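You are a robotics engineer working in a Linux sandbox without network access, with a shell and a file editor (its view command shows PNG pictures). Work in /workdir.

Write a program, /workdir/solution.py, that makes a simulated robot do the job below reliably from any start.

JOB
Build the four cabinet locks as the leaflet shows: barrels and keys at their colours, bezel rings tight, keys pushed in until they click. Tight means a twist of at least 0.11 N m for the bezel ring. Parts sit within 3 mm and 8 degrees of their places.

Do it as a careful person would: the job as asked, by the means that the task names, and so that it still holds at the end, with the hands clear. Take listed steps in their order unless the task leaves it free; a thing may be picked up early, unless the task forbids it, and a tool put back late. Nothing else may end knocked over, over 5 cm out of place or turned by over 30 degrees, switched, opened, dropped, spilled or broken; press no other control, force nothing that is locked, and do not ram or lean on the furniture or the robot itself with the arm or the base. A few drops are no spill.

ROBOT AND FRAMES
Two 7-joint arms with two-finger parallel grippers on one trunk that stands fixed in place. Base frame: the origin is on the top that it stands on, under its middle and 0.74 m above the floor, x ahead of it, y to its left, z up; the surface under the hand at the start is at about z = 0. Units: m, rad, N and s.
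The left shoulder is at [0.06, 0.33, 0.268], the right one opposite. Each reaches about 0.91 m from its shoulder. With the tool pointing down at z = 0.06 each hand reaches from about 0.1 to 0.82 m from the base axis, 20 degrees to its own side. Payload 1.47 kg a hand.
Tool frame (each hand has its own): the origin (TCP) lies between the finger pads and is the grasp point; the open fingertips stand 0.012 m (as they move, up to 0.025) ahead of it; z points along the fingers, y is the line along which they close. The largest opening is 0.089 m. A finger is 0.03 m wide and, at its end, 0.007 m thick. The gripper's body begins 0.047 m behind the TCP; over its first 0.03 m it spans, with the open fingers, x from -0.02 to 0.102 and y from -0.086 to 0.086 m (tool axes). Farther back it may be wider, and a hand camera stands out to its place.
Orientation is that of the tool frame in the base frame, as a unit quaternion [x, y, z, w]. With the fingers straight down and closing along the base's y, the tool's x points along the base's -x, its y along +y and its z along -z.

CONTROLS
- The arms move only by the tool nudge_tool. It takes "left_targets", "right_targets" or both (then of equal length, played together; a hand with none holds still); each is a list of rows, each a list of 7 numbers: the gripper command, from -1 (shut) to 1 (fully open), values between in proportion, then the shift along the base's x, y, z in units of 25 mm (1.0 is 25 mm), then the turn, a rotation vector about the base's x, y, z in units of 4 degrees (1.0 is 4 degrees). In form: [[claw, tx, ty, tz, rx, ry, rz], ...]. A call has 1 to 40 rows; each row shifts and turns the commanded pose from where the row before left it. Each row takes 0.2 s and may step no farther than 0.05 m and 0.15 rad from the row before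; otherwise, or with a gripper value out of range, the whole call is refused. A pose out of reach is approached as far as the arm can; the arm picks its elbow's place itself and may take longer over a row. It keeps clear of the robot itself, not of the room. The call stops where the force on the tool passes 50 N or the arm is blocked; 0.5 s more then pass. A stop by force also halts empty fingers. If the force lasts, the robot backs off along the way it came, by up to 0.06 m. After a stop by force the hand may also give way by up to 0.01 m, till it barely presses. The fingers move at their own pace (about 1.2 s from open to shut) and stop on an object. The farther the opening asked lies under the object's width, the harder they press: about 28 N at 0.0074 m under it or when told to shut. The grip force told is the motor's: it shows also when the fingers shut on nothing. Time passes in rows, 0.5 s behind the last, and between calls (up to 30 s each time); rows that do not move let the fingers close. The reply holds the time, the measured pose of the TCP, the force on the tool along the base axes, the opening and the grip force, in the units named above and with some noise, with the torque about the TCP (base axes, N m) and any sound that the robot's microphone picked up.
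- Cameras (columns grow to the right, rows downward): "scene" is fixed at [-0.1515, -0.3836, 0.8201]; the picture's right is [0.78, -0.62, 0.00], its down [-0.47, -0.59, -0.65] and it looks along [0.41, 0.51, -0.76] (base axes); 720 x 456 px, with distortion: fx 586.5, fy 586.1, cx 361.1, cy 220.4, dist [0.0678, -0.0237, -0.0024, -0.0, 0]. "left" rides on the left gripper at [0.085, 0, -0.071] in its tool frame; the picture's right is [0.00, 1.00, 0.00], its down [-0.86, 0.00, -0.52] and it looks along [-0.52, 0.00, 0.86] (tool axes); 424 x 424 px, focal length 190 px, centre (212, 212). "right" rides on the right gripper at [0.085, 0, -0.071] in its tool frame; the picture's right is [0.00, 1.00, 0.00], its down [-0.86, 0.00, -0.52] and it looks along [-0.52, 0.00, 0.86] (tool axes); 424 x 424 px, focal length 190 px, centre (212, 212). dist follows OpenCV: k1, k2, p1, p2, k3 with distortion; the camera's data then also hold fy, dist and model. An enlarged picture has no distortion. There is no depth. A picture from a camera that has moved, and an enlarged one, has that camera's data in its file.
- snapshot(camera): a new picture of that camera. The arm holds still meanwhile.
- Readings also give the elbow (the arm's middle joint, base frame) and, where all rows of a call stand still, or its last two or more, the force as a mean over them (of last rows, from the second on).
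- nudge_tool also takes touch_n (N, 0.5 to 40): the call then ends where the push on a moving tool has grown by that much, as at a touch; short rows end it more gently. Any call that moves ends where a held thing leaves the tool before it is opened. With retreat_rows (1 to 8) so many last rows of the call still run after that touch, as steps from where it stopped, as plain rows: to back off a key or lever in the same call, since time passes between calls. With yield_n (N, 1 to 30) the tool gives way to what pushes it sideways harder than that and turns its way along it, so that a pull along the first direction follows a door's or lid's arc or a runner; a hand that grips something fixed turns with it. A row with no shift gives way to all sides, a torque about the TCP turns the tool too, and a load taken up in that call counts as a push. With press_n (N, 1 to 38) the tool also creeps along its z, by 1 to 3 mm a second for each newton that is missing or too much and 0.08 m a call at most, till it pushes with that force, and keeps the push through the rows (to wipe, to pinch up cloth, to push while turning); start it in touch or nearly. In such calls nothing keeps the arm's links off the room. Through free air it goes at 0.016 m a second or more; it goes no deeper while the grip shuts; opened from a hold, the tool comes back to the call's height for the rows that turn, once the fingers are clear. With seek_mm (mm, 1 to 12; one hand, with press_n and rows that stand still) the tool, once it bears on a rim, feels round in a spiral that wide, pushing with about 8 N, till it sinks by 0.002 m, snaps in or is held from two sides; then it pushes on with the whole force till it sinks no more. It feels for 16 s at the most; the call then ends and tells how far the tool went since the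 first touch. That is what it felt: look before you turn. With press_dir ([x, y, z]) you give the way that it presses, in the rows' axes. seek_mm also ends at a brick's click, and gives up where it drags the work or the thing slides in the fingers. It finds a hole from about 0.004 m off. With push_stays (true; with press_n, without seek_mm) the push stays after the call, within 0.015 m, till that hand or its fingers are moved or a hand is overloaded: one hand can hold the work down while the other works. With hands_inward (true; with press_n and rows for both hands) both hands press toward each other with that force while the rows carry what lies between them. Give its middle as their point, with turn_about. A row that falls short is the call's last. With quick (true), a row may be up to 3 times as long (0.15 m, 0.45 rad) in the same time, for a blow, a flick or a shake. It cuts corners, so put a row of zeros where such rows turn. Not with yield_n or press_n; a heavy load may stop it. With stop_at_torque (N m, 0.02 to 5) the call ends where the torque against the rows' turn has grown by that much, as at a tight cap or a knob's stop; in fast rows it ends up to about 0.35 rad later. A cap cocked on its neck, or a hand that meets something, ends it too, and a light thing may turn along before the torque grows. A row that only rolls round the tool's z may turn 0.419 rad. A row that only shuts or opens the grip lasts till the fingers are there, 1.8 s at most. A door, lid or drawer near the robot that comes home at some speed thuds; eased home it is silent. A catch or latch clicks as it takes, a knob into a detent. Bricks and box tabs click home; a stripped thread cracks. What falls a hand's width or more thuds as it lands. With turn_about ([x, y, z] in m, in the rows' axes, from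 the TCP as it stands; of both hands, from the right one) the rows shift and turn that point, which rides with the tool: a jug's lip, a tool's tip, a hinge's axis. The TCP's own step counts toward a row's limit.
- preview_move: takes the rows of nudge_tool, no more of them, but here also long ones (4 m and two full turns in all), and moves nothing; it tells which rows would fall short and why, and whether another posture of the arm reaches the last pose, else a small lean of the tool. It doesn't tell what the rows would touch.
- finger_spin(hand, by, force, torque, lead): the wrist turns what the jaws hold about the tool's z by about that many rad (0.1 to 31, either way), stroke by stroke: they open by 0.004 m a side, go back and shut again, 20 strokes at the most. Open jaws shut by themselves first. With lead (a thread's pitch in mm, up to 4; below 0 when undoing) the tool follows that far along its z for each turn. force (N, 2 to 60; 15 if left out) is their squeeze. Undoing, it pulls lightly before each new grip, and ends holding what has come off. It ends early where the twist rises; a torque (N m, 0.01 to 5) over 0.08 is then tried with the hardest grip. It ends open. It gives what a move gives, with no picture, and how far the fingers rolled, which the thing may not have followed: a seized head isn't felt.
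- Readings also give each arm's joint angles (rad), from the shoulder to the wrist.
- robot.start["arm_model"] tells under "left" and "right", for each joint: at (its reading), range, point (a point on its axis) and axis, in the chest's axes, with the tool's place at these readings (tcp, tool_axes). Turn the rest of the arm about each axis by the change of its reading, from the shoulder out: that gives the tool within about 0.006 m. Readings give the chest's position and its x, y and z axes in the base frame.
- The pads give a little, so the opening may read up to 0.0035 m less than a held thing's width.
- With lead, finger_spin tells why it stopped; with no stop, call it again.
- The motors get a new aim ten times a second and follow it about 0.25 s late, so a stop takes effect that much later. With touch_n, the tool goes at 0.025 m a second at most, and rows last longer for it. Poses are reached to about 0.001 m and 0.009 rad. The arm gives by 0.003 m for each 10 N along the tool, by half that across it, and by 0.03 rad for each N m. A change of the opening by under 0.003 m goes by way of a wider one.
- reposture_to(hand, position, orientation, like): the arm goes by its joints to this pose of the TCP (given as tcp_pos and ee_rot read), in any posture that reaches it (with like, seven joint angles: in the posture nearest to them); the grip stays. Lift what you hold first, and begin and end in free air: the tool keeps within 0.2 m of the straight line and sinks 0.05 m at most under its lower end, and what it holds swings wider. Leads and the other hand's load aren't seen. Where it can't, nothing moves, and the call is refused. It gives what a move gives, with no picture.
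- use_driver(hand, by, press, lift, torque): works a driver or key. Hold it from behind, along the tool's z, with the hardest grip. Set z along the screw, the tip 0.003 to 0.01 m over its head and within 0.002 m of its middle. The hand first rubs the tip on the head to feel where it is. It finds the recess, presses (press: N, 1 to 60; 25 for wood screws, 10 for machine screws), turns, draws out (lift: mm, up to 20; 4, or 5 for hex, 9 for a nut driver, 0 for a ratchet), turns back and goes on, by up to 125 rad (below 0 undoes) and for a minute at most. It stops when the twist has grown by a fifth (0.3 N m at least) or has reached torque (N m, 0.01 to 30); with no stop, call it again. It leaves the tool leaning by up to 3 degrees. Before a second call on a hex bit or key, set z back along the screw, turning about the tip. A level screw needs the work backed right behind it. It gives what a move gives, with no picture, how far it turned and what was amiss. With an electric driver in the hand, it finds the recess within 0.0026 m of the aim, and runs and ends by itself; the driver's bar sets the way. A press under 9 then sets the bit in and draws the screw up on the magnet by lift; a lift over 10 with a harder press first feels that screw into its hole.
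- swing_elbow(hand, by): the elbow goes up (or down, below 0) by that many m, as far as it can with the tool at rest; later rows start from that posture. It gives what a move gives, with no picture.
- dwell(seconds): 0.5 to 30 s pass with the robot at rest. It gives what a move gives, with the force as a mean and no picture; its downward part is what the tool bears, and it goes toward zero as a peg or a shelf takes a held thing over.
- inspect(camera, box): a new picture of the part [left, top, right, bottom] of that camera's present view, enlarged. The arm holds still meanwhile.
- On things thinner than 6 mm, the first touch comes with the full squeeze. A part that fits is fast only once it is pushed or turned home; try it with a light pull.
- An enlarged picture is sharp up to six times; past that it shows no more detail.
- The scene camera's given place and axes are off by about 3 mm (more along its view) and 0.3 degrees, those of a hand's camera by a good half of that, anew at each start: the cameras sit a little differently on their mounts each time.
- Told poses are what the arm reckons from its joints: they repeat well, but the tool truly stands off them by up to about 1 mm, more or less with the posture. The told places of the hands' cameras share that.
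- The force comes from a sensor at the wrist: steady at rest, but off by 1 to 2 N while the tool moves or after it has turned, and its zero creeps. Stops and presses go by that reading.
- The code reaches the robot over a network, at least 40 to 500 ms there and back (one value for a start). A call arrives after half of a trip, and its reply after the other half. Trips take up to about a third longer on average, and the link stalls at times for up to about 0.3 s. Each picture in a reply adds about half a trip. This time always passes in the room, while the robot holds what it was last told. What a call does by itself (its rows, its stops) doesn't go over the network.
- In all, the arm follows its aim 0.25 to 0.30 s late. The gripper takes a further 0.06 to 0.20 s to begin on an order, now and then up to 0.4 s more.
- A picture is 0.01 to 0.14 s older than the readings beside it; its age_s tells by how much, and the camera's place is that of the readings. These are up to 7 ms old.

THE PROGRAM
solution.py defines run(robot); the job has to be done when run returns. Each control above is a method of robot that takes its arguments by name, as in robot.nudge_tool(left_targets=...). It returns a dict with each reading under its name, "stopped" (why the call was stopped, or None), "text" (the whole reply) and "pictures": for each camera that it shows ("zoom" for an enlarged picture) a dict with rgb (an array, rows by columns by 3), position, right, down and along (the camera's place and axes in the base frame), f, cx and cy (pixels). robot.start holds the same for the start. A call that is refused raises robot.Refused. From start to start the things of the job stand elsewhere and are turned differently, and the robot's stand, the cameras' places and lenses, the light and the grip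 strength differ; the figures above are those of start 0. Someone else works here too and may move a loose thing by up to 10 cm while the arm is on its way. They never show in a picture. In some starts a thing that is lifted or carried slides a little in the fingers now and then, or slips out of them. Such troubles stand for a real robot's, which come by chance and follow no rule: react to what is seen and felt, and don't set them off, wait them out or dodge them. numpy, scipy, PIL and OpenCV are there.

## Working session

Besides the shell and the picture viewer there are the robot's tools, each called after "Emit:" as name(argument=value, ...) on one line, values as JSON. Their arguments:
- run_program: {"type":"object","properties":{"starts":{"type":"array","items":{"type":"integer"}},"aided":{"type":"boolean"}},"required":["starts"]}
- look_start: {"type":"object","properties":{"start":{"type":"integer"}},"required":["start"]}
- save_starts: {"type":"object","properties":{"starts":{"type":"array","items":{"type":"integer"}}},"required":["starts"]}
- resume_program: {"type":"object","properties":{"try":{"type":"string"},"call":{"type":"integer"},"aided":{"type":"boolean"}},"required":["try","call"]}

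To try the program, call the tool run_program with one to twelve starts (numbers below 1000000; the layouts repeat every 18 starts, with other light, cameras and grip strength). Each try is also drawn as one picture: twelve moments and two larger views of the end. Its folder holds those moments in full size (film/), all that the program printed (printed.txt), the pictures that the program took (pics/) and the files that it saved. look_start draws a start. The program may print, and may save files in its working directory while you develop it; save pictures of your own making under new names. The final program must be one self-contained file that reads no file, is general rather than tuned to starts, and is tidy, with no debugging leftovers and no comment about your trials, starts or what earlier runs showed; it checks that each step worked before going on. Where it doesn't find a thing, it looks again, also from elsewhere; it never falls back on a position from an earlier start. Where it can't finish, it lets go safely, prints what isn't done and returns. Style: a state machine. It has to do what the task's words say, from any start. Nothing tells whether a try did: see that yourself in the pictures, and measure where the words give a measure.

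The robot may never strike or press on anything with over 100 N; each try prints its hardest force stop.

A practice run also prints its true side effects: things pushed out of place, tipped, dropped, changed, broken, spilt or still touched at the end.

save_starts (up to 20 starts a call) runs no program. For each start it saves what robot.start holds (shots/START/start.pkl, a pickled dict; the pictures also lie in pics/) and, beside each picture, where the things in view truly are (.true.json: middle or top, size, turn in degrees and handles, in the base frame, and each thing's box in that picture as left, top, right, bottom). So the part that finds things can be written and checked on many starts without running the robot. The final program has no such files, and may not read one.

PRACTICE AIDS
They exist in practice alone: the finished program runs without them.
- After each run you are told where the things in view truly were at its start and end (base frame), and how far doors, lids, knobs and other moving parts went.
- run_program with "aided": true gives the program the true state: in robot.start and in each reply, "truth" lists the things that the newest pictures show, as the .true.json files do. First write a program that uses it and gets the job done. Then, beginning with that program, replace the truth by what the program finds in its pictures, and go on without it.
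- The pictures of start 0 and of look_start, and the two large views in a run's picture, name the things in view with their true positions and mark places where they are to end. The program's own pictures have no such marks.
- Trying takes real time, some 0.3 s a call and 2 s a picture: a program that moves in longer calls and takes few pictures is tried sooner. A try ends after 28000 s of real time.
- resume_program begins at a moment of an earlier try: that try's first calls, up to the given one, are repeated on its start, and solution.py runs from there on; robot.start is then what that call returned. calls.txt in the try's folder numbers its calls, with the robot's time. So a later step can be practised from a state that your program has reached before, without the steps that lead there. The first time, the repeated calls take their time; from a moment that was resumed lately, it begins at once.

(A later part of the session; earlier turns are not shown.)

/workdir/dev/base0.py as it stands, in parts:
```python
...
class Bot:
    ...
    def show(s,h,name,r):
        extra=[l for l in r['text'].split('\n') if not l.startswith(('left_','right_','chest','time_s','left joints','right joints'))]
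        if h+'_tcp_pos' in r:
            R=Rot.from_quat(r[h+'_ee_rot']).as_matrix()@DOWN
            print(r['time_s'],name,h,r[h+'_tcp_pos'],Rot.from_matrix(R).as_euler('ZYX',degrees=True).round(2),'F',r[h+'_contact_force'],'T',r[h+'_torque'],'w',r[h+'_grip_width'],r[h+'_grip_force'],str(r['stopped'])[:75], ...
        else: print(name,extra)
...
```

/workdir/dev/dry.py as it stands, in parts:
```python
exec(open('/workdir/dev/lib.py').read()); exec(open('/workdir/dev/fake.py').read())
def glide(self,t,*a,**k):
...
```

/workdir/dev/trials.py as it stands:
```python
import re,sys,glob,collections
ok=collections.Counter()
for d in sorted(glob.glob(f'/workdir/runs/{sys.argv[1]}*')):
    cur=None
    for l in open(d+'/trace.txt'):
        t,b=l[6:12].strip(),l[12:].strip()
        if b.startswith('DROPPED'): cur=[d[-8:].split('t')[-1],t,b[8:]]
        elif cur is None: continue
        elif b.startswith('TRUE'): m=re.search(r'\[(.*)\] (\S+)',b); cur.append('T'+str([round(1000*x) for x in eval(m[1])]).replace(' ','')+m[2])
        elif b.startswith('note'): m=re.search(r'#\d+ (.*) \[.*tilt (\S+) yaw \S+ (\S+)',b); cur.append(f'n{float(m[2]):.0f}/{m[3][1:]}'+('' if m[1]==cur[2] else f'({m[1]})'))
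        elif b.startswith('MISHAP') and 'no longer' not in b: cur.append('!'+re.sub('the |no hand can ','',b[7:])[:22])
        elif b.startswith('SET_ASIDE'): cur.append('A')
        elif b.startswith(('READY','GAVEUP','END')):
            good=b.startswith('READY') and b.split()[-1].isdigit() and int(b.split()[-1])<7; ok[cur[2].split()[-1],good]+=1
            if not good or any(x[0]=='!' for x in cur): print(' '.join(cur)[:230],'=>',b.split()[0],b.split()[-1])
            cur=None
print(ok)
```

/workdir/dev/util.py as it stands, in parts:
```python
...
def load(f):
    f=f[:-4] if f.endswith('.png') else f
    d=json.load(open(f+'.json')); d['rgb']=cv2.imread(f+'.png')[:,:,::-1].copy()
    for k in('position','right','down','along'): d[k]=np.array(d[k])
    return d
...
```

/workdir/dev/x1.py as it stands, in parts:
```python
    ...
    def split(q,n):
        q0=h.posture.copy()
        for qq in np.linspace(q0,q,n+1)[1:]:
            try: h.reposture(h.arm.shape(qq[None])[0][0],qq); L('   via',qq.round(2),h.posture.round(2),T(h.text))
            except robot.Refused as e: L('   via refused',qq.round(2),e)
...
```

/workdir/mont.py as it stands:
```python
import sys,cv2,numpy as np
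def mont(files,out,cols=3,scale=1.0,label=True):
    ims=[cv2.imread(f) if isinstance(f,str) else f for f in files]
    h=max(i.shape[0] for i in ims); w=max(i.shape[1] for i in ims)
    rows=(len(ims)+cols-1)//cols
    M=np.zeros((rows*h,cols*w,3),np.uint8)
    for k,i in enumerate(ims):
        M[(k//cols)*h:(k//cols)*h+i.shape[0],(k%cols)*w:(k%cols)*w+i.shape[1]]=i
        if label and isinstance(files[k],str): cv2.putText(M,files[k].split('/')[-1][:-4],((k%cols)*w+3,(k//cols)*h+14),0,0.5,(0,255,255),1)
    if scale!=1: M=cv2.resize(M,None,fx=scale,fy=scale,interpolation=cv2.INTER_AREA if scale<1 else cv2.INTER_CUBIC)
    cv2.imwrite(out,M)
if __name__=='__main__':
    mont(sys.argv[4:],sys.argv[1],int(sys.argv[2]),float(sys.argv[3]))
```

Emit:
run_program(starts=[1,3,5,8,10,13,16,17], aided=true)

```text
start 1: the program ran to its end; ended at 2277 s after 1207 calls; force stops 0; side effects: none; picture: runs/029_start1/film.png
truly, at the start (base frame, m): lock housing middle [0.417, 0.068, 0.018], turned 27.0 degrees; red barrel middle [0.338, -0.1, 0.027], turned 165.0 degrees; lock housing middle [0.464, 0.129, 0.018], turned 78.0 degrees; yellow barrel middle [0.185, -0.163, 0.017], turned 45.0 degrees; lock housing middle [0.236, 0.061, 0.018], turned 27.0 degrees; green barrel middle [0.468, -0.075, 0.017], turned -114.0 degrees; lock housing middle [0.396, 0.001, 0.018], turned 43.0 degrees; blue barrel middle [0.299, -0.207, 0.025], turned -90.0 degrees; bezel ring middle [0.233, 0.332, 0.007], turned -6.0 degrees; red key middle [0.299, -0.266, 0.033], turned -90.0 degrees; bezel ring middle [0.364, 0.262, 0.015], turned -87.0 degrees; yellow key middle [0.407, -0.266, 0.033], turned -90.0 degrees; bezel ring middle [0.314, 0.386, 0.007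], turned -15.0 degrees; green key middle [0.245, -0.266, 0.033], turned -90.0 degrees; bezel ring middle [0.5, 0.278, 0.007], turned -167.0 degrees; blue key middle [0.353, -0.266, 0.033], turned -90.0 degrees
truly, at the end (base frame, m): lock housing middle [0.296, -0.03, 0.028], turned -90.0 degrees; red barrel middle [0.296, 0.082, 0.032], turned -92.0 degrees; lock housing middle [0.296, -0.085, 0.028], turned -92.0 degrees; yellow barrel middle [0.297, 0.027, 0.032], turned 88.0 degrees; lock housing middle [0.296, 0.082, 0.028], turned 87.0 degrees; green barrel middle [0.297, -0.03, 0.032], turned -90.0 degrees; lock housing middle [0.296, 0.027, 0.028], turned 90.0 degrees; blue barrel middle [0.296, -0.085, 0.032], turned -91.0 degrees; bezel ring middle [0.296, 0.027, 0.045], turned -10.0 degrees; red key middle [0.295, 0.082, 0.049], turned -94.0 degrees; bezel ring middle [0.296, 0.082, 0.045], turned -123.0 degrees; yellow key middle [0.296, 0.027, 0.049], turned 90.0 degrees; bezel ring middle [0.296, -0.085, 0.045], turned -100.0 degrees; green key middle [0.296, -0.03, 0.049], turned 90.0 degrees; bezel ring middle [0.296, -0.03, 0.045], turned 109.0 degrees; blue key middle [0.297, -0.085, 0.049], turned -92.0 degrees

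start 3: the program ran to its end; ended at 2463 s after 1327 calls; force stops 0; side effects: none; picture: runs/029_start3/film.png
truly, at the start (base frame, m): lock housing middle [0.396, 0.059, 0.018], turned 114.0 degrees; red barrel middle [0.388, -0.101, 0.017], turned 170.0 degrees; lock housing middle [0.151, 0.093, 0.018], turned 139.0 degrees; yellow barrel middle [0.18, -0.001, 0.017], turned 39.0 degrees; lock housing middle [0.276, 0.34, 0.026], turned 61.0 degrees; green barrel middle [0.382, -0.032, 0.017], turned -77.0 degrees; lock housing middle [0.232, 0.005, 0.018], turned -139.0 degrees; blue barrel middle [0.423, -0.009, 0.017], turned 60.0 degrees; bezel ring middle [0.072, 0.098, 0.007], turned 18.0 degrees; red key middle [0.299, -0.216, 0.033], turned -90.0 degrees; bezel ring middle [0.429, 0.145, 0.007], turned -172.0 degrees; yellow key middle [0.407, -0.216, 0.033], turned -90.0 degrees; bezel ring middle [0.295, 0.26, 0.015], turned -95.0 degrees; green key middle [0.245, -0.216, 0.033], turned -90.0 degrees; bezel ring middle [0.438, 0.211, 0.011], turned -64.0 degrees; blue key middle [0.353, -0.216, 0.033], turned -90.0 degrees
truly, at the end (base frame, m): lock housing middle [0.296, 0.077, 0.028], turned 87.0 degrees; red barrel middle [0.295, 0.132, 0.032], turned 92.0 degrees; lock housing middle [0.296, 0.02, 0.028], turned 86.0 degrees; yellow barrel middle [0.296, 0.077, 0.032], turned 86.0 degrees; lock housing middle [0.296, -0.036, 0.028], turned -93.0 degrees; green barrel middle [0.296, 0.02, 0.032], turned -94.0 degrees; lock housing middle [0.296, 0.132, 0.028], turned -92.0 degrees; blue barrel middle [0.296, -0.036, 0.032], turned 90.0 degrees; bezel ring middle [0.296, -0.036, 0.045], turned 114.0 degrees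; red key middle [0.296, 0.132, 0.049], turned -88.0 degrees; bezel ring middle [0.296, 0.077, 0.045], turned 168.0 degrees; yellow key middle [0.404, -0.18, 0.016], turned -70.0 degrees; bezel ring middle [0.296, 0.132, 0.045], turned -124.0 degrees; green key middle [0.297, 0.02, 0.049], turned -94.0 degrees; bezel ring middle [0.296, 0.02, 0.045], turned -106.0 degrees; blue key middle [0.297, -0.036, 0.049], turned -90.0 degrees
Not done: the yellow lock lacks its key (no hand can reach the yellow key).

start 5: the program ran to its end; ended at 5028 s after 2805 calls; force stops 0; side effects: none; picture: runs/029_start5/film.png
truly, at the start (base frame, m): lock housing middle [0.238, -0.07, 0.018], turned -46.0 degrees; red barrel middle [0.197, -0.157, 0.017], turned -70.0 degrees; lock housing middle [0.457, 0.317, 0.018], turned -37.0 degrees; yellow barrel middle [0.238, -0.237, 0.025], turned -25.0 degrees; lock housing middle [0.4, -0.009, 0.018], turned -168.0 degrees; green barrel middle [0.41, -0.187, 0.017], turned -160.0 degrees; lock housing middle [0.107, 0.195, 0.018], turned -161.0 degrees; blue barrel middle [0.309, -0.107, 0.027], turned 114.0 degrees; bezel ring middle [0.25, 0.241, 0.015], turned 80.0 degrees; red key middle [0.299, -0.316, 0.033], turned -90.0 degrees; bezel ring middle [0.351, 0.327, 0.007], turned 168.0 degrees; yellow key middle [0.407, -0.316, 0.033], turned -90.0 degrees; bezel ring middle [0.327, 0.177, 0.015], turned -70.0 degrees; green key middle [0.245, -0.316, 0.033], turned -90.0 degrees; bezel ring middle [0.559, 0.158, 0.007], turned -9.0 degrees; blue key middle [0.353, -0.316, 0.033], turned -90.0 degrees
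truly, at the end (base frame, m): lock housing middle [0.296, -0.136, 0.028], turned -94.0 degrees; red barrel middle [0.296, 0.032, 0.032], turned -91.0 degrees; lock housing middle [0.296, -0.023, 0.028], turned -93.0 degrees; yellow barrel middle [0.296, -0.023, 0.032], turned -94.0 degrees; lock housing middle [0.387, -0.169, 0.014], turned 158.0 degrees; green barrel middle [0.41, -0.187, 0.017], turned -160.0 degrees; lock housing middle [0.296, 0.032, 0.028], turned -93.0 degrees; blue barrel middle [0.296, -0.136, 0.032], turned 90.0 degrees; bezel ring middle [0.296, -0.023, 0.045], turned 48.0 degrees; red key middle [0.296, 0.032, 0.049], turned -90.0 degrees; bezel ring middle [0.351, 0.327, 0.007], turned 168.0 degrees; yellow key middle [0.297, -0.023, 0.049], turned -92.0 degrees; bezel ring middle [0.296, 0.032, 0.045], turned -80.0 degrees; green key middle [0.245, -0.316, 0.033], turned -90.0 degrees; bezel ring middle [0.296, -0.136, 0.045], turned -59.0 degrees; blue key middle [0.297, -0.136, 0.049], turned -90.0 degrees
Not done: the green lock lacks its housing, barrel, bezel ring, key (the housing was not found).

start 8: the program ran to its end; ended at 1977 s after 1211 calls; force stops 0; side effects: none; picture: runs/029_start8/film.png
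truly, at the start (base frame, m): lock housing middle [0.367, 0.103, 0.018], turned 99.0 degrees; red barrel middle [0.293, -0.142, 0.025], turned 86.0 degrees; lock housing middle [0.148, 0.159, 0.018], turned -90.0 degrees; yellow barrel middle [0.098, 0.046, 0.017], turned -134.0 degrees; lock housing middle [0.193, -0.087, 0.018], turned -86.0 degrees; green barrel middle [0.332, -0.16, 0.025], turned -152.0 degrees; lock housing middle [0.304, -0.028, 0.018], turned -109.0 degrees; blue barrel middle [0.228, -0.178, 0.025], turned 157.0 degrees; bezel ring middle [0.139, 0.388, 0.007], turned -115.0 degrees; red key middle [0.249, -0.216, 0.033], turned -90.0 degrees; bezel ring middle [0.226, 0.237, 0.015], turned 117.0 degrees; yellow key middle [0.357, -0.216, 0.033], turned -90.0 degrees; bezel ring middle [0.254, 0.296, 0.015], turned 56.0 degrees; green key middle [0.195, -0.216, 0.033], turned -90.0 degrees; bezel ring middle [0.383, 0.221, 0.012], turned -29.0 degrees; blue key middle [0.303, -0.216, 0.033], turned -90.0 degrees
truly, at the end (base frame, m): lock housing middle [0.246, -0.036, 0.028], turned 90.0 degrees; lock housing middle [0.246, 0.076, 0.028], turned -92.0 degrees; lock housing middle [0.246, 0.02, 0.028], turned -94.0 degrees; green barrel middle [0.246, 0.019, 0.032], turned -91.0 degrees; lock housing middle [0.246, 0.132, 0.028], turned -94.0 degrees; blue barrel middle [0.247, -0.036, 0.032], turned 83.0 degrees; bezel ring middle [0.246, -0.036, 0.045], turned -140.0 degrees; red key middle [0.247, 0.132, 0.049], turned -90.0 degrees; bezel ring middle [0.246, 0.132, 0.045], turned 27.0 degrees; yellow key middle [0.247, 0.075, 0.049], turned -92.0 degrees; bezel ring middle [0.246, 0.02, 0.045], turned -63.0 degrees; green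 key middle [0.247, 0.019, 0.049], turned -90.0 degrees; bezel ring middle [0.246, 0.076, 0.045], turned 22.0 degrees; blue key middle [0.246, -0.036, 0.049], turned 90.0 degrees; cabinet lock leaflet middle [0.568, 0.104, 0.133], turned -92.0 degrees

start 10: the program ran to its end; ended at 1591 s after 978 calls; force stops 0; side effects: none; picture: runs/029_start10/film.png
truly, at the start (base frame, m): lock housing middle [0.254, -0.109, 0.028], turned 104.0 degrees; red barrel middle [0.353, -0.257, 0.025], turned -90.0 degrees; lock housing middle [0.224, 0.082, 0.018], turned 45.0 degrees; yellow barrel middle [0.173, -0.071, 0.017], turned 103.0 degrees; lock housing middle [0.125, 0.244, 0.018], turned -117.0 degrees; green barrel middle [0.559, -0.254, 0.017], turned -155.0 degrees; lock housing middle [0.431, -0.159, 0.018], turned -21.0 degrees; blue barrel middle [0.386, -0.166, 0.017], turned -101.0 degrees; bezel ring middle [0.217, 0.164, 0.015], turned -4.0 degrees; red key middle [0.299, -0.316, 0.033], turned -90.0 degrees; bezel ring middle [0.18, 0.255, 0.007], turned 161.0 degrees; yellow key middle [0.407, -0.316, 0.033], turned -90.0 degrees; bezel ring middle [0.275, 0.2, 0.015], turned -105.0 degrees; green key middle [0.245, -0.316, 0.033], turned -90.0 degrees; bezel ring middle [0.289, 0.304, 0.007], turned 121.0 degrees; blue key middle [0.353, -0.316, 0.033], turned -90.0 degrees
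truly, at the end (base frame, m): lock housing middle [0.417, -0.109, 0.018], turned 128.0 degrees; red barrel middle [0.353, -0.257, 0.025], turned -90.0 degrees; lock housing middle [0.296, -0.023, 0.028], turned 86.0 degrees; lock housing middle [0.296, -0.136, 0.028], turned -92.0 degrees; green barrel middle [0.296, -0.08, 0.032], turned -89.0 degrees; lock housing middle [0.296, -0.08, 0.028], turned 87.0 degrees; blue barrel middle [0.296, -0.136, 0.032], turned -92.0 degrees; bezel ring middle [0.296, -0.023, 0.045], turned -43.0 degrees; red key middle [0.299, -0.316, 0.033], turned -90.0 degrees; bezel ring middle [0.296, -0.136, 0.045], turned 120.0 degrees; yellow key middle [0.297, -0.023, 0.049], turned -90.0 degrees; bezel ring middle [0.296, -0.08, 0.045], turned -128.0 degrees; green key middle [0.297, -0.08, 0.049], turned -90.0 degrees; bezel ring middle [0.289, 0.304, 0.007], turned 121.0 degrees; blue key middle [0.297, -0.136, 0.049], turned 90.0 degrees; cabinet lock leaflet middle [0.592, 0.004, 0.133], turned -96.0 degrees
Not done: the red lock lacks its housing, barrel, bezel ring, key (the free spot was taken).

start 13: the program ran to its end; ended at 2799 s after 1411 calls; force stops 0; side effects: none; picture: runs/029_start13/film.png
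truly, at the start (base frame, m): lock housing middle [0.356, 0.344, 0.026], turned -61.0 degrees; red barrel middle [0.267, -0.141, 0.025], turned 71.0 degrees; lock housing middle [0.149, 0.035, 0.018], turned -147.0 degrees; yellow barrel middle [0.228, -0.129, 0.025], turned -138.0 degrees; lock housing middle [0.435, 0.066, 0.018], turned 164.0 degrees; green barrel middle [0.365, -0.187, 0.025], turned 135.0 degrees; lock housing middle [0.204, 0.019, 0.018], turned -133.0 degrees; blue barrel middle [0.302, -0.064, 0.027], turned 52.0 degrees; bezel ring middle [0.061, 0.215, 0.007], turned 66.0 degrees; red key middle [0.299, -0.216, 0.033], turned -90.0 degrees; bezel ring middle [0.282, 0.225, 0.015], turned 131.0 degrees; yellow key middle [0.407, -0.216, 0.033], turned -90.0 degrees; bezel ring middle [0.391, 0.21, 0.012], turned -89.0 degrees; green key middle [0.245, -0.216, 0.033], turned -90.0 degrees; bezel ring middle [0.511, 0.316, 0.007], turned -92.0 degrees; blue key middle [0.353, -0.216, 0.033], turned -90.0 degrees
truly, at the end (base frame, m): lock housing middle [0.296, 0.02, 0.028], turned -93.0 degrees; red barrel middle [0.296, 0.131, 0.032], turned 89.0 degrees; lock housing middle [0.296, -0.036, 0.028], turned -94.0 degrees; yellow barrel middle [0.296, 0.076, 0.032], turned -92.0 degrees; lock housing middle [0.296, 0.076, 0.028], turned 88.0 degrees; lock housing middle [0.296, 0.132, 0.028], turned -94.0 degrees; blue barrel middle [0.296, -0.036, 0.032], turned 89.0 degrees; bezel ring middle [0.296, 0.02, 0.045], turned 42.0 degrees; red key middle [0.299, 0.131, 0.061], turned 90.0 degrees; bezel ring middle [0.296, 0.132, 0.045], turned 44.0 degrees; yellow key middle [0.295, 0.076, 0.049], turned -94.0 degrees; bezel ring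 middle [0.296, 0.076, 0.045], turned -60.0 degrees; green key middle [0.297, 0.019, 0.049], turned -90.0 degrees; bezel ring middle [0.296, -0.036, 0.045], turned -152.0 degrees; blue key middle [0.297, -0.036, 0.049], turned -90.0 degrees; cabinet lock leaflet middle [0.604, 0.03, 0.133], turned -90.0 degrees
Not done: the red lock lacks its key (the red key does not sit in its place).

start 16: the program ran to its end; ended at 2721 s after 1531 calls; force stops 0; side effects: none; picture: runs/029_start16/film.png
truly, at the start (base frame, m): lock housing middle [0.222, 0.241, 0.026], turned -24.0 degrees; red barrel middle [0.37, -0.267, 0.025], turned 83.0 degrees; lock housing middle [0.107, 0.087, 0.018], turned -102.0 degrees; yellow barrel middle [0.182, -0.157, 0.017], turned -51.0 degrees; lock housing middle [0.509, 0.203, 0.018], turned -49.0 degrees; green barrel middle [0.449, -0.155, 0.017], turned 96.0 degrees; lock housing middle [0.165, -0.013, 0.018], turned -169.0 degrees; blue barrel middle [0.262, -0.149, 0.027], turned 28.0 degrees; bezel ring middle [0.121, 0.193, 0.007], turned -109.0 degrees; red key middle [0.299, -0.316, 0.033], turned -90.0 degrees; bezel ring middle [0.325, 0.175, 0.015], turned -42.0 degrees; yellow key middle [0.407, -0.316, 0.033], turned -90.0 degrees; bezel ring middle [0.382, 0.213, 0.015], turned 177.0 degrees; green key middle [0.245, -0.316, 0.033], turned -90.0 degrees; bezel ring middle [0.451, 0.165, 0.011], turned 149.0 degrees; blue key middle [0.353, -0.316, 0.033], turned -90.0 degrees
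truly, at the end (base frame, m): lock housing middle [0.296, -0.023, 0.028], turned -91.0 degrees; red barrel middle [0.386, 0.037, 0.013], turned 89.0 degrees; lock housing middle [0.296, -0.08, 0.028], turned -94.0 degrees; yellow barrel middle [0.296, -0.023, 0.032], turned -91.0 degrees; lock housing middle [0.296, -0.136, 0.028], turned -94.0 degrees; green barrel middle [0.296, -0.08, 0.032], turned 89.0 degrees; lock housing middle [0.382, 0.037, 0.014], turned 89.0 degrees; blue barrel middle [0.296, -0.137, 0.032], turned -90.0 degrees; bezel ring middle [0.296, -0.136, 0.045], turned -157.0 degrees; red key middle [0.403, 0.037, 0.015], turned -91.0 degrees; bezel ring middle [0.399, 0.037, 0.014], turned 92.0 degrees; yellow key middle [0.296, -0.023, 0.049], turned -90.0 degrees; bezel ring middle [0.296, -0.023, 0.045], turned 151.0 degrees; green key middle [0.297, -0.08, 0.049], turned -91.0 degrees; bezel ring middle [0.296, -0.08, 0.045], turned 104.0 degrees; blue key middle [0.296, -0.137, 0.049], turned -90.0 degrees
Not done: the red lock lacks its barrel, bezel ring, key (the bezel ring cannot be brought to a free spot).

start 17: the program ran to its end; ended at 5354 s after 2961 calls; force stops 0; side effects: none; picture: runs/029_start17/film.png
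truly, at the start (base frame, m): lock housing middle [0.305, 0.048, 0.028], turned 25.0 degrees; red barrel middle [0.398, 0.016, 0.017], turned -100.0 degrees; lock housing middle [0.431, 0.393, 0.018], turned 4.0 degrees; yellow barrel middle [0.207, -0.096, 0.017], turned -157.0 degrees; lock housing middle [0.399, 0.263, 0.026], turned -95.0 degrees; green barrel middle [0.397, -0.055, 0.017], turned 162.0 degrees; lock housing middle [0.171, -0.018, 0.018], turned 140.0 degrees; blue barrel middle [0.268, -0.151, 0.025], turned -168.0 degrees; bezel ring middle [0.123, 0.261, 0.007], turned -111.0 degrees; red key middle [0.299, -0.216, 0.033], turned -90.0 degrees; bezel ring middle [0.318, 0.262, 0.015], turned -96.0 degrees; yellow key middle [0.407, -0.216, 0.033], turned -90.0 degrees; bezel ring middle [0.333, 0.315, 0.015], turned -90.0 degrees; green key middle [0.245, -0.216, 0.033], turned -90.0 degrees; bezel ring middle [0.442, 0.142, 0.007], turned 152.0 degrees; blue key middle [0.353, -0.216, 0.033], turned -90.0 degrees
truly, at the end (base frame, m): lock housing middle [0.347, 0.04, 0.02], turned 160.0 degrees; red barrel middle [0.296, 0.132, 0.032], turned -90.0 degrees; lock housing middle [0.296, 0.021, 0.028], turned 86.0 degrees; yellow barrel middle [0.381, -0.216, 0.041], turned -91.0 degrees; lock housing middle [0.384, -0.216, 0.037], turned -90.0 degrees; green barrel middle [0.296, 0.021, 0.032], turned -90.0 degrees; lock housing middle [0.296, 0.132, 0.028], turned 87.0 degrees; blue barrel middle [0.268, -0.151, 0.025], turned -168.0 degrees; bezel ring middle [0.21, 0.041, 0.007], turned 18.0 degrees; red key middle [0.297, 0.132, 0.049], turned -90.0 degrees; bezel ring middle [0.296, 0.132, 0.045], turned -134.0 degrees; yellow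 key middle [0.373, -0.216, 0.055], turned -90.0 degrees; bezel ring middle [0.296, 0.021, 0.045], turned -143.0 degrees; green key middle [0.297, 0.021, 0.049], turned -90.0 degrees; bezel ring middle [0.374, -0.216, 0.051], turned -161.0 degrees; blue key middle [0.351, -0.217, 0.033], turned -90.0 degrees
Not done: the yellow lock lacks its barrel, bezel ring, key (the barrel was not found).
Not done: the blue lock lacks its housing, barrel, bezel ring, key (the housing was not found).
```

```bash
cd /workdir; python dev/trials.py 029 | cut -c1-220; grep -h skew runs/029*/trace.txt | cut -c14-; cat dev/tr.sh
```

```text
1 1960 green key T[272,-344,3]90 n107/.54 !fingers missed green k n104/.50 A T[438,-14,3]90 n90/.55 => READY 0
5 4230 blue barrel T[387,-169,14]100 T[359,-112,7]88 n87/.71 !right hand was stopped T[382,-102,7]88 n87/.73 => READY 0
5 4623 bezel ring n0/.88 !left hand was stopped: n0/.88 => READY 0
Counter({('housing', True): 28, ('ring', True): 15, ('key', True): 11, ('barrel', True): 8})
kew {np.str_('yellow'): np.int64(75)}
kew {np.str_('yellow'): np.int64(25)}
kew {np.str_('green'): np.int64(25)}
kew {np.str_('yellow'): np.int64(25)}
kew {np.str_('blue'): np.int64(-40)}
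kew {np.str_('blue'): np.int64(-40)}
kew {np.str_('blue'): np.int64(25)}
kew {np.str_('blue'): np.int64(75)}
#!/bin/bash
# tr.sh RUN from to : the trace between two sim times
cut -c7- /workdir/runs/$1*/trace.txt | awk -v a=$2 -v b=$3 '$1>=a && $1<=b' | sed 's/stopped in row [0-9]* ([a-z]* hand): //; s/; the commanded.*//; s/the force on the tool changed.*/TOUCH/; s/ it found no way.*//' | uniq -f1 -c | cut -c6-200 | sed 's/^ 1 //'
```

```bash
cd /workdir && n=$(grep -n "red red key" runs/029_start16/trace.txt | head -1 | cut -d: -f1); tail -n +$n runs/029_start16/trace.txt | cut -c7-150 | grep -v -E "grasp|landed" | head -70
```

```text
 1988 PICK #1105 red red key
 1994   sight #1110 red key [-0.5, 0.2, 0.0] 0.60
 1999   feel #1112 left -0.7 off [-0.4, 0.0] F [0.3, -0.2, -0.2] w 15.4
 2000   shut 6.4 F [0.4, -2.7, 0.1]
 2006   shut 0.0 F [0.3, -0.3, 0.1]
 2006 DROPPED red key
 2006 CARRY #1118 red red key
 2006 MISHAP the red key is no longer in the fingers
 2006 RECOVER #1118 red red key
 2014   TRUE [0.3, -0.356, 0.008] 102 red key
 2014   examined #1124 [305.5, -305.3, 20.0]
 2014 SEARCH #1124 red red key
 2035   note #1136 red key [291.1, -366.5, 5.3] tilt 101.2 yaw -43.2 0.57
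 2035   examined #1136 [291.0, -367.6, 3.1]
 2035 PICK #1136 red red key
 2046   sight #1142 red key [0.2, -0.3, -0.0] 0.58
 2050   feel #1144 left -0.0 off [-0.0, -0.3] F [-0.1, -0.1, 0.5] w 16.0
 2052   shut 6.1 F [0.0, 0.0, 0.1]
 2054 CARRY #1147 red red key
 2055   load #1149 [-0.5, -0.2, -0.4] swing 0.1 True
 2055 SET_ASIDE #1149 red red key
 2057   load #1151 [-2.4, -0.3, 4.9] swing 0.9 True
 2067   feel #1155 left 1.2 off [0.2, 0.2] F [0.2, -0.1, 0.2] w 6.1
 2074   TRUE [0.43, -0.104, 0.003] 90 red key
 2080   note #1164 red key [430.3, -118.8, 3.3] tilt 88.8 yaw -0.7 0.63
 2080   examined #1164 [430.3, -119.7, 1.3]
 2080 SEARCH #1164 red red key
 2080 PICK #1164 red red key
 2087   sight #1169 red key [0.5, 2.0, 0.0] 0.63
 2091   feel #1171 left 0.6 off [0.4, 0.1] F [-0.1, 0.4, -0.1] w 32.0
 2092   shut 23.7 F [-0.1, 0.2, 0.1]
 2095 CARRY #1174 red red key
 2096   load #1176 [-0.2, -0.1, -0.1] swing 1.2 True
 2100   REFUSED reposture_to it found no way there; nothing moved
 2102   REFUSED reposture_to it found no way there; nothing moved
 2108 READY red key 0
 2108 INSERT #1185 red red key
 2110   load #1187 [-0.1, -0.1, -0.0] swing 1.0 True
 2112   sight #1189 bezel ring [-1.3, 0.5, 0.0] 0.74
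 2112   fit_spin 0.83 yaw -4.4
 2116   feel #1191 left -0.3 off [0.2, -0.0] F [0.1, 0.1, 0.9] w 23.7
 2120 CHECK #1194 red red key
 2134   check #1201 red key [8.4, -0.3, 8.9] tilt 11.7 yaw -2.6 0.69
 2134 MISHAP the red key does not sit in its place
 2134 RECOVER #1201 red red key
 2155   note #1211 red key [304.2, 32.8, 75.9] tilt 0.0 yaw -3.5 0.38
 2155   examined #1211 [296.3, 32.2, 64.0]
 2155 SEARCH #1211 red red key
 2155 PICK #1211 yellow yellow key
 2172   sight #1217 yellow key [-0.5, 0.4, 0.0] 0.55
 2176   feel #1219 left -0.5 off [0.6, -0.0] F [-0.3, 0.0, 0.1] w 14.7
 2177   shut 6.4 F [0.8, -2.3, 0.1]
 2180 CARRY #1222 yellow yellow key
 2181   load #1224 [-0.7, 0.2, -0.4] swing 0.2 True
 2184 READY yellow key 0
 2184 INSERT #1226 yellow yellow key
 2185   load #1228 [-0.2, -0.3, 0.1] swing 0.2 True
 2187   sight #1230 bezel ring [-0.8, 0.7, 0.0] 0.85
 2187   fit_spin 0.83 yaw -26.1
 2193   ! 1232 nudge_tool None heard: snap
 2193   feel #1232 left 2.6 off [0.9, 0.3] F [-1.0, -1.7, 6.7] w 6.4
 2197 CHECK #1235 yellow yellow key
 2204   check #1241 yellow key [-0.6, 0.9, -0.0] tilt 3.5 yaw -25.8 0.82
 2204 STRAIGHTEN #1241 yellow yellow key
 2210   sight #1246 yellow key [-0.3, 1.0, 0.0] 0.83
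 2221   feel #1249 left -0.2 off [-0.3, 0.1] F [-0.3, 0.1, -0.3] w 16.0
 2223   shut 6.4 F [0.0, 0.2, -0.3]
 2234 CHECK #1255 yellow yellow key
 2241   check #1261 yellow key [-0.5, 0.8, -0.1] tilt 2.6 yaw -0.6 0.83
 2241 PICK #1261 green green key
```

```bash
cd /workdir && dev/tr.sh 029_start16 2330 2480 | grep -v -E "grasp|landed" | cut -c1-130 | head -42; echo ======; n=$(grep -n "red red key" runs/029_start13/trace.txt | head -1 | cut -d: -f1); tail -n +$n runs/029_start13/trace.txt | cut -c7-130 | grep -v -E "landed|examined|SEARCH|RECOVER" | awk '/PICK/{on=($0~/red red/)} on' | head -60
```

```text
 2330   shut 6.4 F [-0.1, -2.6, 0.1]
 2332 CARRY #1324 blue blue key
 2334   load #1326 [0.2, -0.3, -0.0] swing 0.5 True
 2336 READY blue key 0
 2336 INSERT #1328 blue blue key
 2337   load #1330 [0.0, 0.0, 0.0] swing 0.3 True
 2339   sight #1332 bezel ring [-0.3, -0.4, 0.0] 0.84
 2339   fit_spin 0.83 yaw -4.2
 2345   ! 1334 nudge_tool None heard: snap
 2345   feel #1334 left 2.4 off [0.7, 0.2] F [-1.2, -1.1, 7.4] w 6.4
 2349 CHECK #1337 blue blue key
 2357   check #1343 blue key [-0.1, -0.5, -0.3] tilt 3.6 yaw -4.2 0.80
 2357 STRAIGHTEN #1343 blue blue key
 2363   sight #1348 blue key [-0.1, -0.5, -0.0] 0.87
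 2374   feel #1351 left -0.2 off [0.4, -0.5] F [0.1, -0.1, 0.0] w 16.0
 2376   shut 6.4 F [-0.3, -0.1, 0.2]
 2382 CHECK #1357 blue blue key
 2389   check #1363 blue key [-0.1, -0.8, 0.1] tilt 1.1 yaw 0.1 0.81
 2389 PICK #1363 red red key
 2396   sight #1368 red key [-0.2, 0.1, 0.0] 0.55
 2400   feel #1370 left -0.5 off [0.2, -0.1] F [-0.1, 0.6, 0.1] w 14.7
 2402   shut 6.4 F [0.0, 0.4, -0.1]
 2404 CARRY #1373 red red key
 2405   load #1375 [-0.6, 0.1, 0.1] swing 0.1 True
 2407 READY red key 0
 2407 INSERT #1377 red red key
 2408   load #1379 [-0.2, 0.2, -0.6] swing 0.1 True
 2410   sight #1381 bezel ring [3.3, -0.6, -0.0] 0.27
 2410 MISHAP the red lock does not look as it was left
 2410 RECOVER #1381 red red key
 2410 SET_ASIDE #1381 red red key
 2412   load #1383 [-0.0, -0.1, 0.0] swing 0.1 True
 2417   ! 1386 nudge_tool None heard: snap
 2418   ! 1387 nudge_tool TOUCH
 2418   feel #1387 left 35.7 off [1.0, 0.6] F [0.7, 0.4, 0.6] w 6.4
 2425   TRUE [0.377, -0.315, 0.033] 57 red barrel
 2425   TRUE [0.381, -0.315, 0.03] 57 lock housing
 2425   TRUE [0.362, -0.315, 0.041] 63 red key
 2425   TRUE [0.367, -0.315, 0.04] 57 bezel ring
 2431   examined #1396 [408.5, -315.2, 80.7]
 2431 SEARCH #1396 red red key
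 2464   note #1410 bezel ring [367.5, -315.3, 40.9] tilt 60.9 yaw 179.1 0.49
======
 2137 PICK #1072 red red key
 2141   grasp left [298.9, -215.5, 66.0] tilt 180.0 yaw -0.3 held [-0.0, 0.0, 18.0] tilt 180.0 yaw -0.0 q [1.15, 0.51, 0.01,
 2144   sight #1077 red key [-0.1, 0.0, -0.0] 0.62
 2149   feel #1079 left -0.4 off [0.2, -0.3] F [0.2, 0.3, 0.0] w 14.7
 2151   shut 6.3 F [0.4, -0.4, 0.1]
 2159   shut 0.0 F [-0.4, 0.5, -0.4]
 2159 DROPPED red key
 2159 CARRY #1085 red red key
 2159 MISHAP the red key is no longer in the fingers
 2168   TRUE [0.349, -0.243, 0.011] 90 red key
 2204   note #1106 red key [335.4, -237.4, 11.4] tilt 90.2 yaw -111.6 0.54
 2204 PICK #1106 red red key
 2204 MISHAP no hand can reach the red key
 2240   note #1116 red key [335.5, -237.4, 11.3] tilt 87.1 yaw -113.6 0.54
 2240 PICK #1116 red red key
 2240 MISHAP no hand can reach the red key
 2274   note #1126 red key [335.8, -237.5, 11.3] tilt 87.0 yaw -113.7 0.52
 2548 PICK #1282 red red key
 2548 MISHAP no hand can reach the red key
 2570   note #1292 red key [335.4, -237.2, 11.6] tilt 90.1 yaw -111.3 0.55
 2570 PICK #1292 red red key
 2578   grasp right [368.4, -250.1, 35.5] tilt 179.9 yaw 158.7 held [35.5, 0.0, 23.8] tilt 90.0 yaw -90.0 q [0.25, -0.31, 0.
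 2581   sight #1297 red key [0.2, -0.1, -0.0] 0.54
 2586   feel #1299 left -0.7 off [-0.3, -0.4] F [0.3, 0.1, 0.1] w 15.6
 2588   shut 0.0 F [-0.3, 0.8, 1.4]
 2588 MISHAP the fingers missed the red key
 2606   note #1309 red key [335.2, -237.8, 11.0] tilt 88.3 yaw -114.7 0.56
 2606 PICK #1309 red red key
 2606 MISHAP no hand can reach the red key
 2621   note #1316 red key [335.5, -237.5, 11.5] tilt 88.5 yaw -114.4 0.55
 2621 PICK #1316 red red key
 2627   grasp right [363.0, -249.9, 34.5] tilt 178.5 yaw -24.4 held [-29.5, 0.0, 23.8] tilt 90.0 yaw 90.0 q [0.23, -0.3, 0.0
 2631   sight #1321 red key [-0.3, 0.4, -0.0] 0.53
 2635   feel #1323 left 0.0 off [-0.2, -0.4] F [0.0, 0.1, 0.0] w 15.9
 2637   shut 0.0 F [0.6, -0.2, 2.0]
 2637 MISHAP the fingers missed the red key
 2649   TRUE [0.346, -0.247, 0.011] 90 red key
 2655   note #1333 red key [332.6, -240.1, 11.9] tilt 92.5 yaw -115.9 0.54
 2655 PICK #1333 red red key
 2661   grasp right [358.3, -252.6, 35.1] tilt 177.5 yaw 154.1 held [29.5, 0.0, 22.0] tilt 90.0 yaw -90.0 q [0.26, -0.38, 0.
 2664   sight #1338 red key [0.1, 0.0, -0.0] 0.56
 2669   feel #1340 left -0.1 off [-0.3, -0.2] F [0.0, 0.0, -0.2] w 15.9
 2670   shut 7.2 F [-0.4, 0.1, -0.3]
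 2673 CARRY #1343 red red key
 2675   load #1345 [-1.1, 0.5, 2.1] swing 0.2 True
 2675 SET_ASIDE #1345 red red key
 2677   load #1347 [-0.1, 0.1, 0.0] swing 0.2 True
 2688   ! 1351 nudge_tool stopped in row 17 (right hand): the force on the tool changed by as much as was asked; the command
 2688   feel #1351 left 2.3 off [0.2, 0.2] F [0.1, -0.5, 0.9] w 7.2
 2695   TRUE [0.43, -0.033, 0.003] 90 red key
 2701   note #1360 red key [429.9, -19.2, 3.4] tilt 87.9 yaw 178.9 0.59
 2701 PICK #1360 red red key
 2710   grasp left [429.9, -19.9, 30.8] tilt 152.1 yaw 88.9 held [13.5, -0.0, 23.8] tilt 120.0 yaw -90.0 q [0.51, 0.15, 0.11
 2714   sight #1366 red key [-0.2, 1.0, 0.0] 0.63
 2719   feel #1368 left -0.6 off [0.6, 0.5] F [-0.2, 0.1, 0.3] w 32.1
 2720   shut 23.1 F [-0.5, 0.1, 0.3]
 2723 CARRY #1371 red red key
 2725   load #1373 [0.6, 0.3, -0.5] swing 1.4 True
 2728   REFUSED reposture_to it found no way there; nothing moved
 2731   REFUSED reposture_to it found no way there; nothing moved
```

```bash
cd /workdir && dev/tr.sh 029_start13 2732 2800 | grep -v -E "grasp|landed" | cut -c1-130 | head -14; echo =====; n=$(grep -n "yellow yellow key" runs/029_start17/trace.txt | head -1 | cut -d: -f1); tail -n +$n runs/029_start17/trace.txt | cut -c7-130 | grep -v -E "landed|examined|SEARCH|RECOVER|REFUSED|CARRY|READY" | awk '/PICK/{on=($0~/yellow yellow/)} on' | sed -n 7,40p; grep -A1 "2080 PICK" runs/029_start16/trace.txt | cut -c1-130
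```

```text
 2739 READY red key 0
 2739 INSERT #1383 red red key
 2741   load #1385 [-0.0, 0.1, 0.1] swing 0.4 True
 2744   sight #1387 bezel ring [-0.3, -0.1, 0.0] 0.69
 2744   fit_spin 0.81 yaw -0.2
 2749   feel #1389 left 0.8 off [-0.3, -0.1] F [-0.3, 0.1, 1.0] w 23.1
 2754 CHECK #1392 red red key
 2770   check #1399 red key [6.0, -1.1, 11.8] tilt 10.7 yaw 0.1 0.86
 2770 MISHAP the red key does not sit in its place
 2770 RECOVER #1399 red red key
 2787   note #1408 red key [302.0, 131.1, 75.8] tilt 5.5 yaw -0.3 0.43
 2787   examined #1408 [296.1, 132.3, 64.0]
 2787 SEARCH #1408 red red key
 2787 FINISH #1408 red red key
=====
 3988 DROPPED yellow key
 3988 MISHAP the yellow key is no longer in the fingers
 3995   TRUE [0.445, -0.304, 0.003] 90 yellow key
 4012   note #2188 yellow key [443.5, -290.4, 3.3] tilt 88.6 yaw -171.6 0.59
 4012 PICK #2188 yellow yellow key
 4016   grasp right [443.5, -290.9, 30.7] tilt 151.4 yaw 98.4 held [13.5, 0.0, 23.8] tilt 120.0 yaw -90.0 q [0.18, 0.05, 0.2
 4019   sight #2193 yellow key [-0.1, 0.4, -0.0] 0.62
 4023   feel #2195 left -0.6 off [0.5, -0.4] F [-0.3, -0.1, 0.0] w 32.4
 4024   shut 23.6 F [-0.2, -0.1, 0.2]
 4028   load #2200 [0.0, -0.1, -0.3] swing 0.7 True
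 4039 INSERT #2211 yellow yellow key
 4040   load #2213 [0.0, 0.1, 0.0] swing 0.3 True
 4042   sight #2215 bezel ring [0.8, -0.4, 0.0] 0.67
 4042   fit_spin 0.80 yaw -3.9
 4046   feel #2217 left -0.2 off [0.8, 0.3] F [-0.2, 0.5, 0.9] w 23.6
 4050 CHECK #2220 yellow yellow key
 4065   check #2229 yellow key [5.4, -0.1, 12.8] tilt 7.7 yaw -3.7 0.81
 4065 MISHAP the yellow key does not sit in its place
 4085   note #2239 yellow key [300.8, 76.4, 76.0] tilt 5.2 yaw -3.5 0.50
 4173 PICK #2293 yellow yellow key
 4176   grasp right [302.4, 76.2, 93.9] tilt 174.8 yaw -3.5 held [-0.0, 0.0, 18.0] tilt 180.0 yaw -0.0 q [0.95, 0.12, 0.04, 
 4179   sight #2298 yellow key [0.1, 0.2, -0.0] 0.60
 4183   feel #2300 left -0.7 off [0.0, -0.8] F [0.1, -0.2, -0.1] w 14.8
 4184   shut 6.4 F [0.3, -0.1, -0.4]
 4188   load #2305 [-0.2, -0.1, 0.1] swing 0.1 True
 4190 INSERT #2307 yellow yellow key
 4191   load #2309 [-0.3, 0.0, 0.2] swing 0.0 True
 4193   sight #2311 bezel ring [4.9, -0.8, -0.0] 0.23
 4193 MISHAP the yellow lock does not look as it was left
 4193 SET_ASIDE #2311 yellow yellow key
 4194   load #2313 [-0.1, -0.0, 0.1] swing 0.3 True
 4198   ! 2316 nudge_tool None heard: snap
 4199   ! 2317 nudge_tool stopped in row 2 (right hand): the force on the tool changed by as much as was asked; the commande
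 4199   feel #2317 left 35.0 off [0.5, 0.4] F [-0.1, -0.2, 0.7] w 6.4
 2812  2080 PICK #1164 red red key
 2816  2084   grasp left [430.3, -118.5, 30.6] tilt 151.2 yaw -90.7 held [13.5, 0.0, 23.8] tilt 120.0 yaw -90.0 q [1.02, 1.1, 0.02
```

```bash
cd /workdir && cat > dev/show.py <<'E'
# show.py run:n,n,n ... -> /tmp/m.png of the views taken at those call numbers
exec(open('/workdir/dev/lib.py').read())
ims=[]
for a in sys.argv[1:]:
    run,ns=a.split(':'); lo,hi=map(int,ns.split('-')); f=open(glob.glob(f'/workdir/runs/{run}/views.pkl')[0],'rb')
    while True:
        try: e=pickle.load(f)
        except EOFError: break
        if e['n']>hi: break
        if e['n']>=lo:
            im=cv2.resize(cv2.imdecode(e['jpg'],1)[:,:,::-1],(300,300),interpolation=cv2.INTER_AREA); cv2.putText(im,f"{run[9:]} {e['n']} {e['tag']}",(3,14),0,.5,(0,255,255)); ims.append(im)
while len(ims)%4: ims.append(ims[0]*0)
cv2.imwrite('/tmp/m.png',np.vstack([np.hstack(ims[i:i+4]) for i in range(0,len(ims),4)]))
E
timeout 200 python dev/show.py 029_start16:1187-1201 029_start13:1380-1398
```

```text
(no output)
```

View /tmp/m.png

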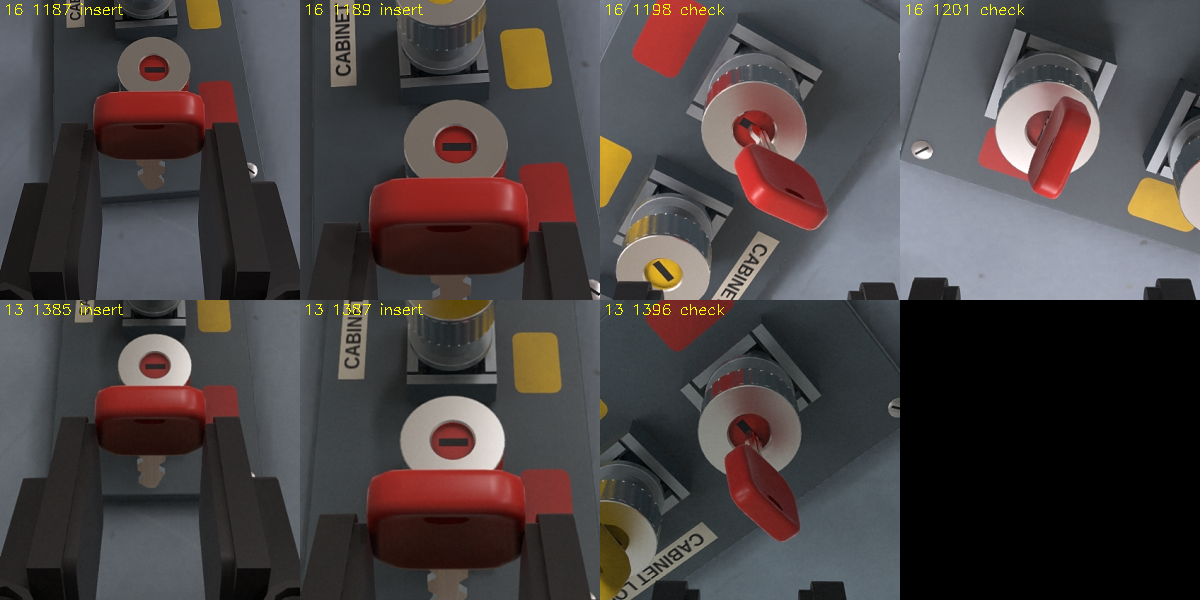

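```bash
cd /workdir && f() { cut -c7-150 runs/029_start$1/trace.txt | grep -v -E "landed|SEARCH|RECOVER|REFUSED|CARRY|READY|CHECK|INSERT" | sed 's/stopped in row [0-9]* ([a-z]* hand): //; s/; the comm.*//; s/the force on the tool changed.*/TOUCH/; s/ q \[.*//'; }; f 10 | awk '/PICK/{on=($0~/red housing/)} on' | head -48
```

```text
  288 PICK #180 red housing
  291   grasp right [254.3, -109.4, 54.5] tilt 180.0 yaw 51.2 held [0.0, 0.0, 27.0] tilt 180.0 yaw 165.0
  292   sight #184 housing [0.0, 0.8, -0.0] 0.87
  295   feel #186 left 0.1 off [0.1, 0.2] F [0.2, 0.0, 0.0] w 29.7
  296   shut 21.2 F [0.3, 0.2, 0.1]
  302   shut 0.0 F [-0.3, -0.3, 0.3]
  302 DROPPED housing
  302 MISHAP the housing is no longer in the fingers
  309   TRUE [0.213, -0.124, 0.014] 100 lock housing
  324   note #204 housing [213.6, -123.9, 13.8] tilt 99.8 yaw -7.9 0.61
  324   examined #204 [252.5, -116.4, 20.0]
  324 PICK #204 red housing
  338   grasp left [206.8, -123.0, 32.2] tilt 155.2 yaw 172.1 held [1.4, 0.0, 19.6] tilt 105.0 yaw -0.0
  340   sight #210 housing [0.1, -1.3, -0.0] 0.80
  344   feel #212 left -0.8 off [-0.3, -0.3] F [0.1, 0.0, 0.2] w 36.3
  345   shut 27.6 F [0.1, 0.1, 0.7]
  349   fit_spin 0.82 yaw 76.9
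  349   load #217 [0.4, -0.1, -0.6] swing 0.4 True
  349 SET_ASIDE #217 red housing
  350   fit_spin 0.82 yaw 76.7
  350   load #219 [0.1, -0.0, -0.1] swing 0.2 True
  360   ! 225 nudge_tool TOUCH
  360   feel #225 left 14.2 off [0.1, -0.4] F [0.0, -0.6, 0.4] w 27.6
  360 MISHAP the free spot was taken
  366 SET_ASIDE #226 red housing
  367   fit_spin 0.82 yaw 31.1
  367   load #228 [-0.2, -0.0, 0.1] swing 0.6 True
  372   ! 232 nudge_tool TOUCH
  372   feel #232 left 15.3 off [0.2, -0.6] F [-0.1, -0.4, -0.2] w 27.6
  372 MISHAP the free spot was taken
  379   fit_spin 0.82 yaw 30.9
  379   load #235 [-0.1, 0.0, 0.0] swing 0.2 True
  379 SET_ASIDE #235 red housing
  380   fit_spin 0.82 yaw 31.1
  380   load #237 [-0.1, -0.1, 0.1] swing 0.2 True
  386   ! 241 nudge_tool TOUCH
  386   feel #241 left 15.3 off [0.0, 0.1] F [-1.3, -1.2, 1.8] w 27.6
  386 MISHAP the free spot was taken
  391 SET_ASIDE #242 red housing
  392   fit_spin 0.81 yaw 31.1
  392   load #244 [-0.0, -0.0, 0.0] swing 0.0 True
  398   ! 248 nudge_tool TOUCH
  398   feel #248 left 15.3 off [0.1, 0.1] F [0.7, 0.1, -0.6] w 27.6
  398 MISHAP the free spot was taken
  404   fit_spin 0.81 yaw 31.2
  404   load #251 [-0.1, -0.0, 0.1] swing 0.2 True
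  404 SET_ASIDE #251 red housing
  406   fit_spin 0.81 yaw 31.1
```

```bash
cd /workdir && for s in 5 17; do echo == $s; cut -c7-110 runs/029_start$s/trace.txt | grep -E "DROPPED housing|TRUE.*housing|note.*housing|examined|SEARCH.*housing" | awk '/DROPPED/{on=1} on' | grep -v SEARCH | head -38 | sed 's/   */ /g' | paste -sd'|' | sed 's/examined/ex/g'; done
```

```text
== 5
 283 DROPPED housing| 295 note #198 housing [226.5, -68.9, 17.5] tilt 0.0 yaw -125.2 0.79| 295 ex #198 [226.8, -69.2, 20.0]| 310 TRUE [0.292, -0.02, 0.032] 119 lock housing| 338 ex #236 [296.0, 31.7, 27.5]| 358 ex #245 [215.4, 126.6, 22.2]| 363 ex #248 [326.8, 132.5, 22.2]| 367 ex #251 [361.3, 132.9, 21.3]| 462 ex #299 [414.1, -225.1, 20.3]| 476 ex #305 [238.0, -218.8, 15.1]| 488 ex #310 [518.8, -195.5, 15.7]| 493 ex #313 [440.1, -309.2, 21.1]| 499 ex #316 [215.6, -337.2, 21.4]| 510 ex #322 [430.4, -235.3, 22.4]| 518 ex #327 [524.6, -308.0, 15.2]| 526 ex #331 [209.8, 219.2, 14.1]| 532 ex #334 [368.4, -218.3, 15.2]| 662 ex #412 [428.4, -331.8, 22.3]| 668 ex #416 [331.3, 243.1, 22.1]| 686 ex #425 [500.3, -314.9, 15.8]| 697 ex #429 [367.6, 243.3, 21.7]| 697 ex #429 [41.4, 9.5, 23.9]| 702 ex #432 [222.7, 243.4, 20.3]| 706 ex #435 [290.7, 242.8, 22.0]| 717 ex #440 [117.3, -654.1, 14.5]| 724 ex #444 [127.8, -642.8, 14.7]| 736 ex #449 [482.9, 65.9, 15.2]| 744 ex #454 [152.2, -644.4, 14.3]| 753 ex #459 [264.9, -217.1, 14.2]| 758 ex #462 [312.3, 115.6, 15.5]| 762 ex #465 [306.1, 243.7, 22.2]| 783 DROPPED housing| 791 TRUE [0.369, -0.008, 0.014] 100 lock housing| 797 ex #486 [404.2, -9.4, 20.0]| 827 note #500 housing [369.5, -7.8, 13.8] tilt 99.9 yaw -2.5 0.59| 827 ex #500 [368.7, -8.4, 14.6]| 838 ex #503 [483.0, 65.1, 15.1]| 842 ex #506 [417.2, 113.7, 16.3]
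== 17
 309 DROPPED housing| 316 TRUE [0.347, 0.04, 0.02] 134 lock housing| 316 ex #200 [303.2, 49.0, 20.0]| 423 ex #251 [441.0, -216.2, 22.1]| 428 ex #254 [226.6, -236.3, 21.8]| 445 ex #262 [504.6, -126.6, 15.2]| 458 ex #267 [210.7, 227.2, 14.4]| 462 ex #270 [362.1, 215.3, 15.1]| 470 ex #274 [212.3, -231.8, 22.3]| 474 ex #277 [426.4, -240.8, 22.8]| 482 ex #281 [423.2, 231.7, 21.6]| 487 ex #284 [226.2, 231.7, 21.7]| 497 ex #288 [357.7, -153.6, 23.5]| 502 ex #291 [299.8, 82.5, 27.2]| 637 ex #370 [420.7, 288.5, 23.9]| 641 ex #373 [427.7, 319.4, 22.3]| 646 ex #376 [269.8, -135.0, 21.4]| 652 ex #379 [277.7, 343.1, 24.3]| 652 ex #379 [42.8, 3.4, 23.7]| 670 ex #391 [483.3, -130.1, 13.8]| 677 ex #394 [412.5, -124.1, 21.5]| 686 ex #398 [501.7, 248.2, 16.4]| 694 ex #402 [421.2, -210.4, 23.1]| 698 ex #405 [365.6, -134.9, 21.4]| 706 ex #409 [292.3, 343.4, 24.3]| 719 ex #416 [427.6, -120.8, 14.8]| 726 ex #419 [312.6, -247.0, 21.7]| 735 ex #423 [421.2, 337.9, 24.1]| 791 DROPPED housing| 802 note #473 housing [394.8, 255.3, 25.5] tilt 0.0 yaw -118.6 0.86| 802 ex #473 [394.8, 255.2, 20.0]| 816 ex #481 [421.1, 229.0, 22.9]| 821 ex #484 [421.9, 330.1, 22.9]| 914 ex #530 [440.2, -208.8, 22.7]| 927 ex #537 [503.7, -126.6, 15.4]| 935 ex #541 [210.2, 226.7, 14.3]| 946 ex #546 [225.4, 231.6, 21.7]| 951 ex #549 [385.3, 215.0, 15.4]
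```

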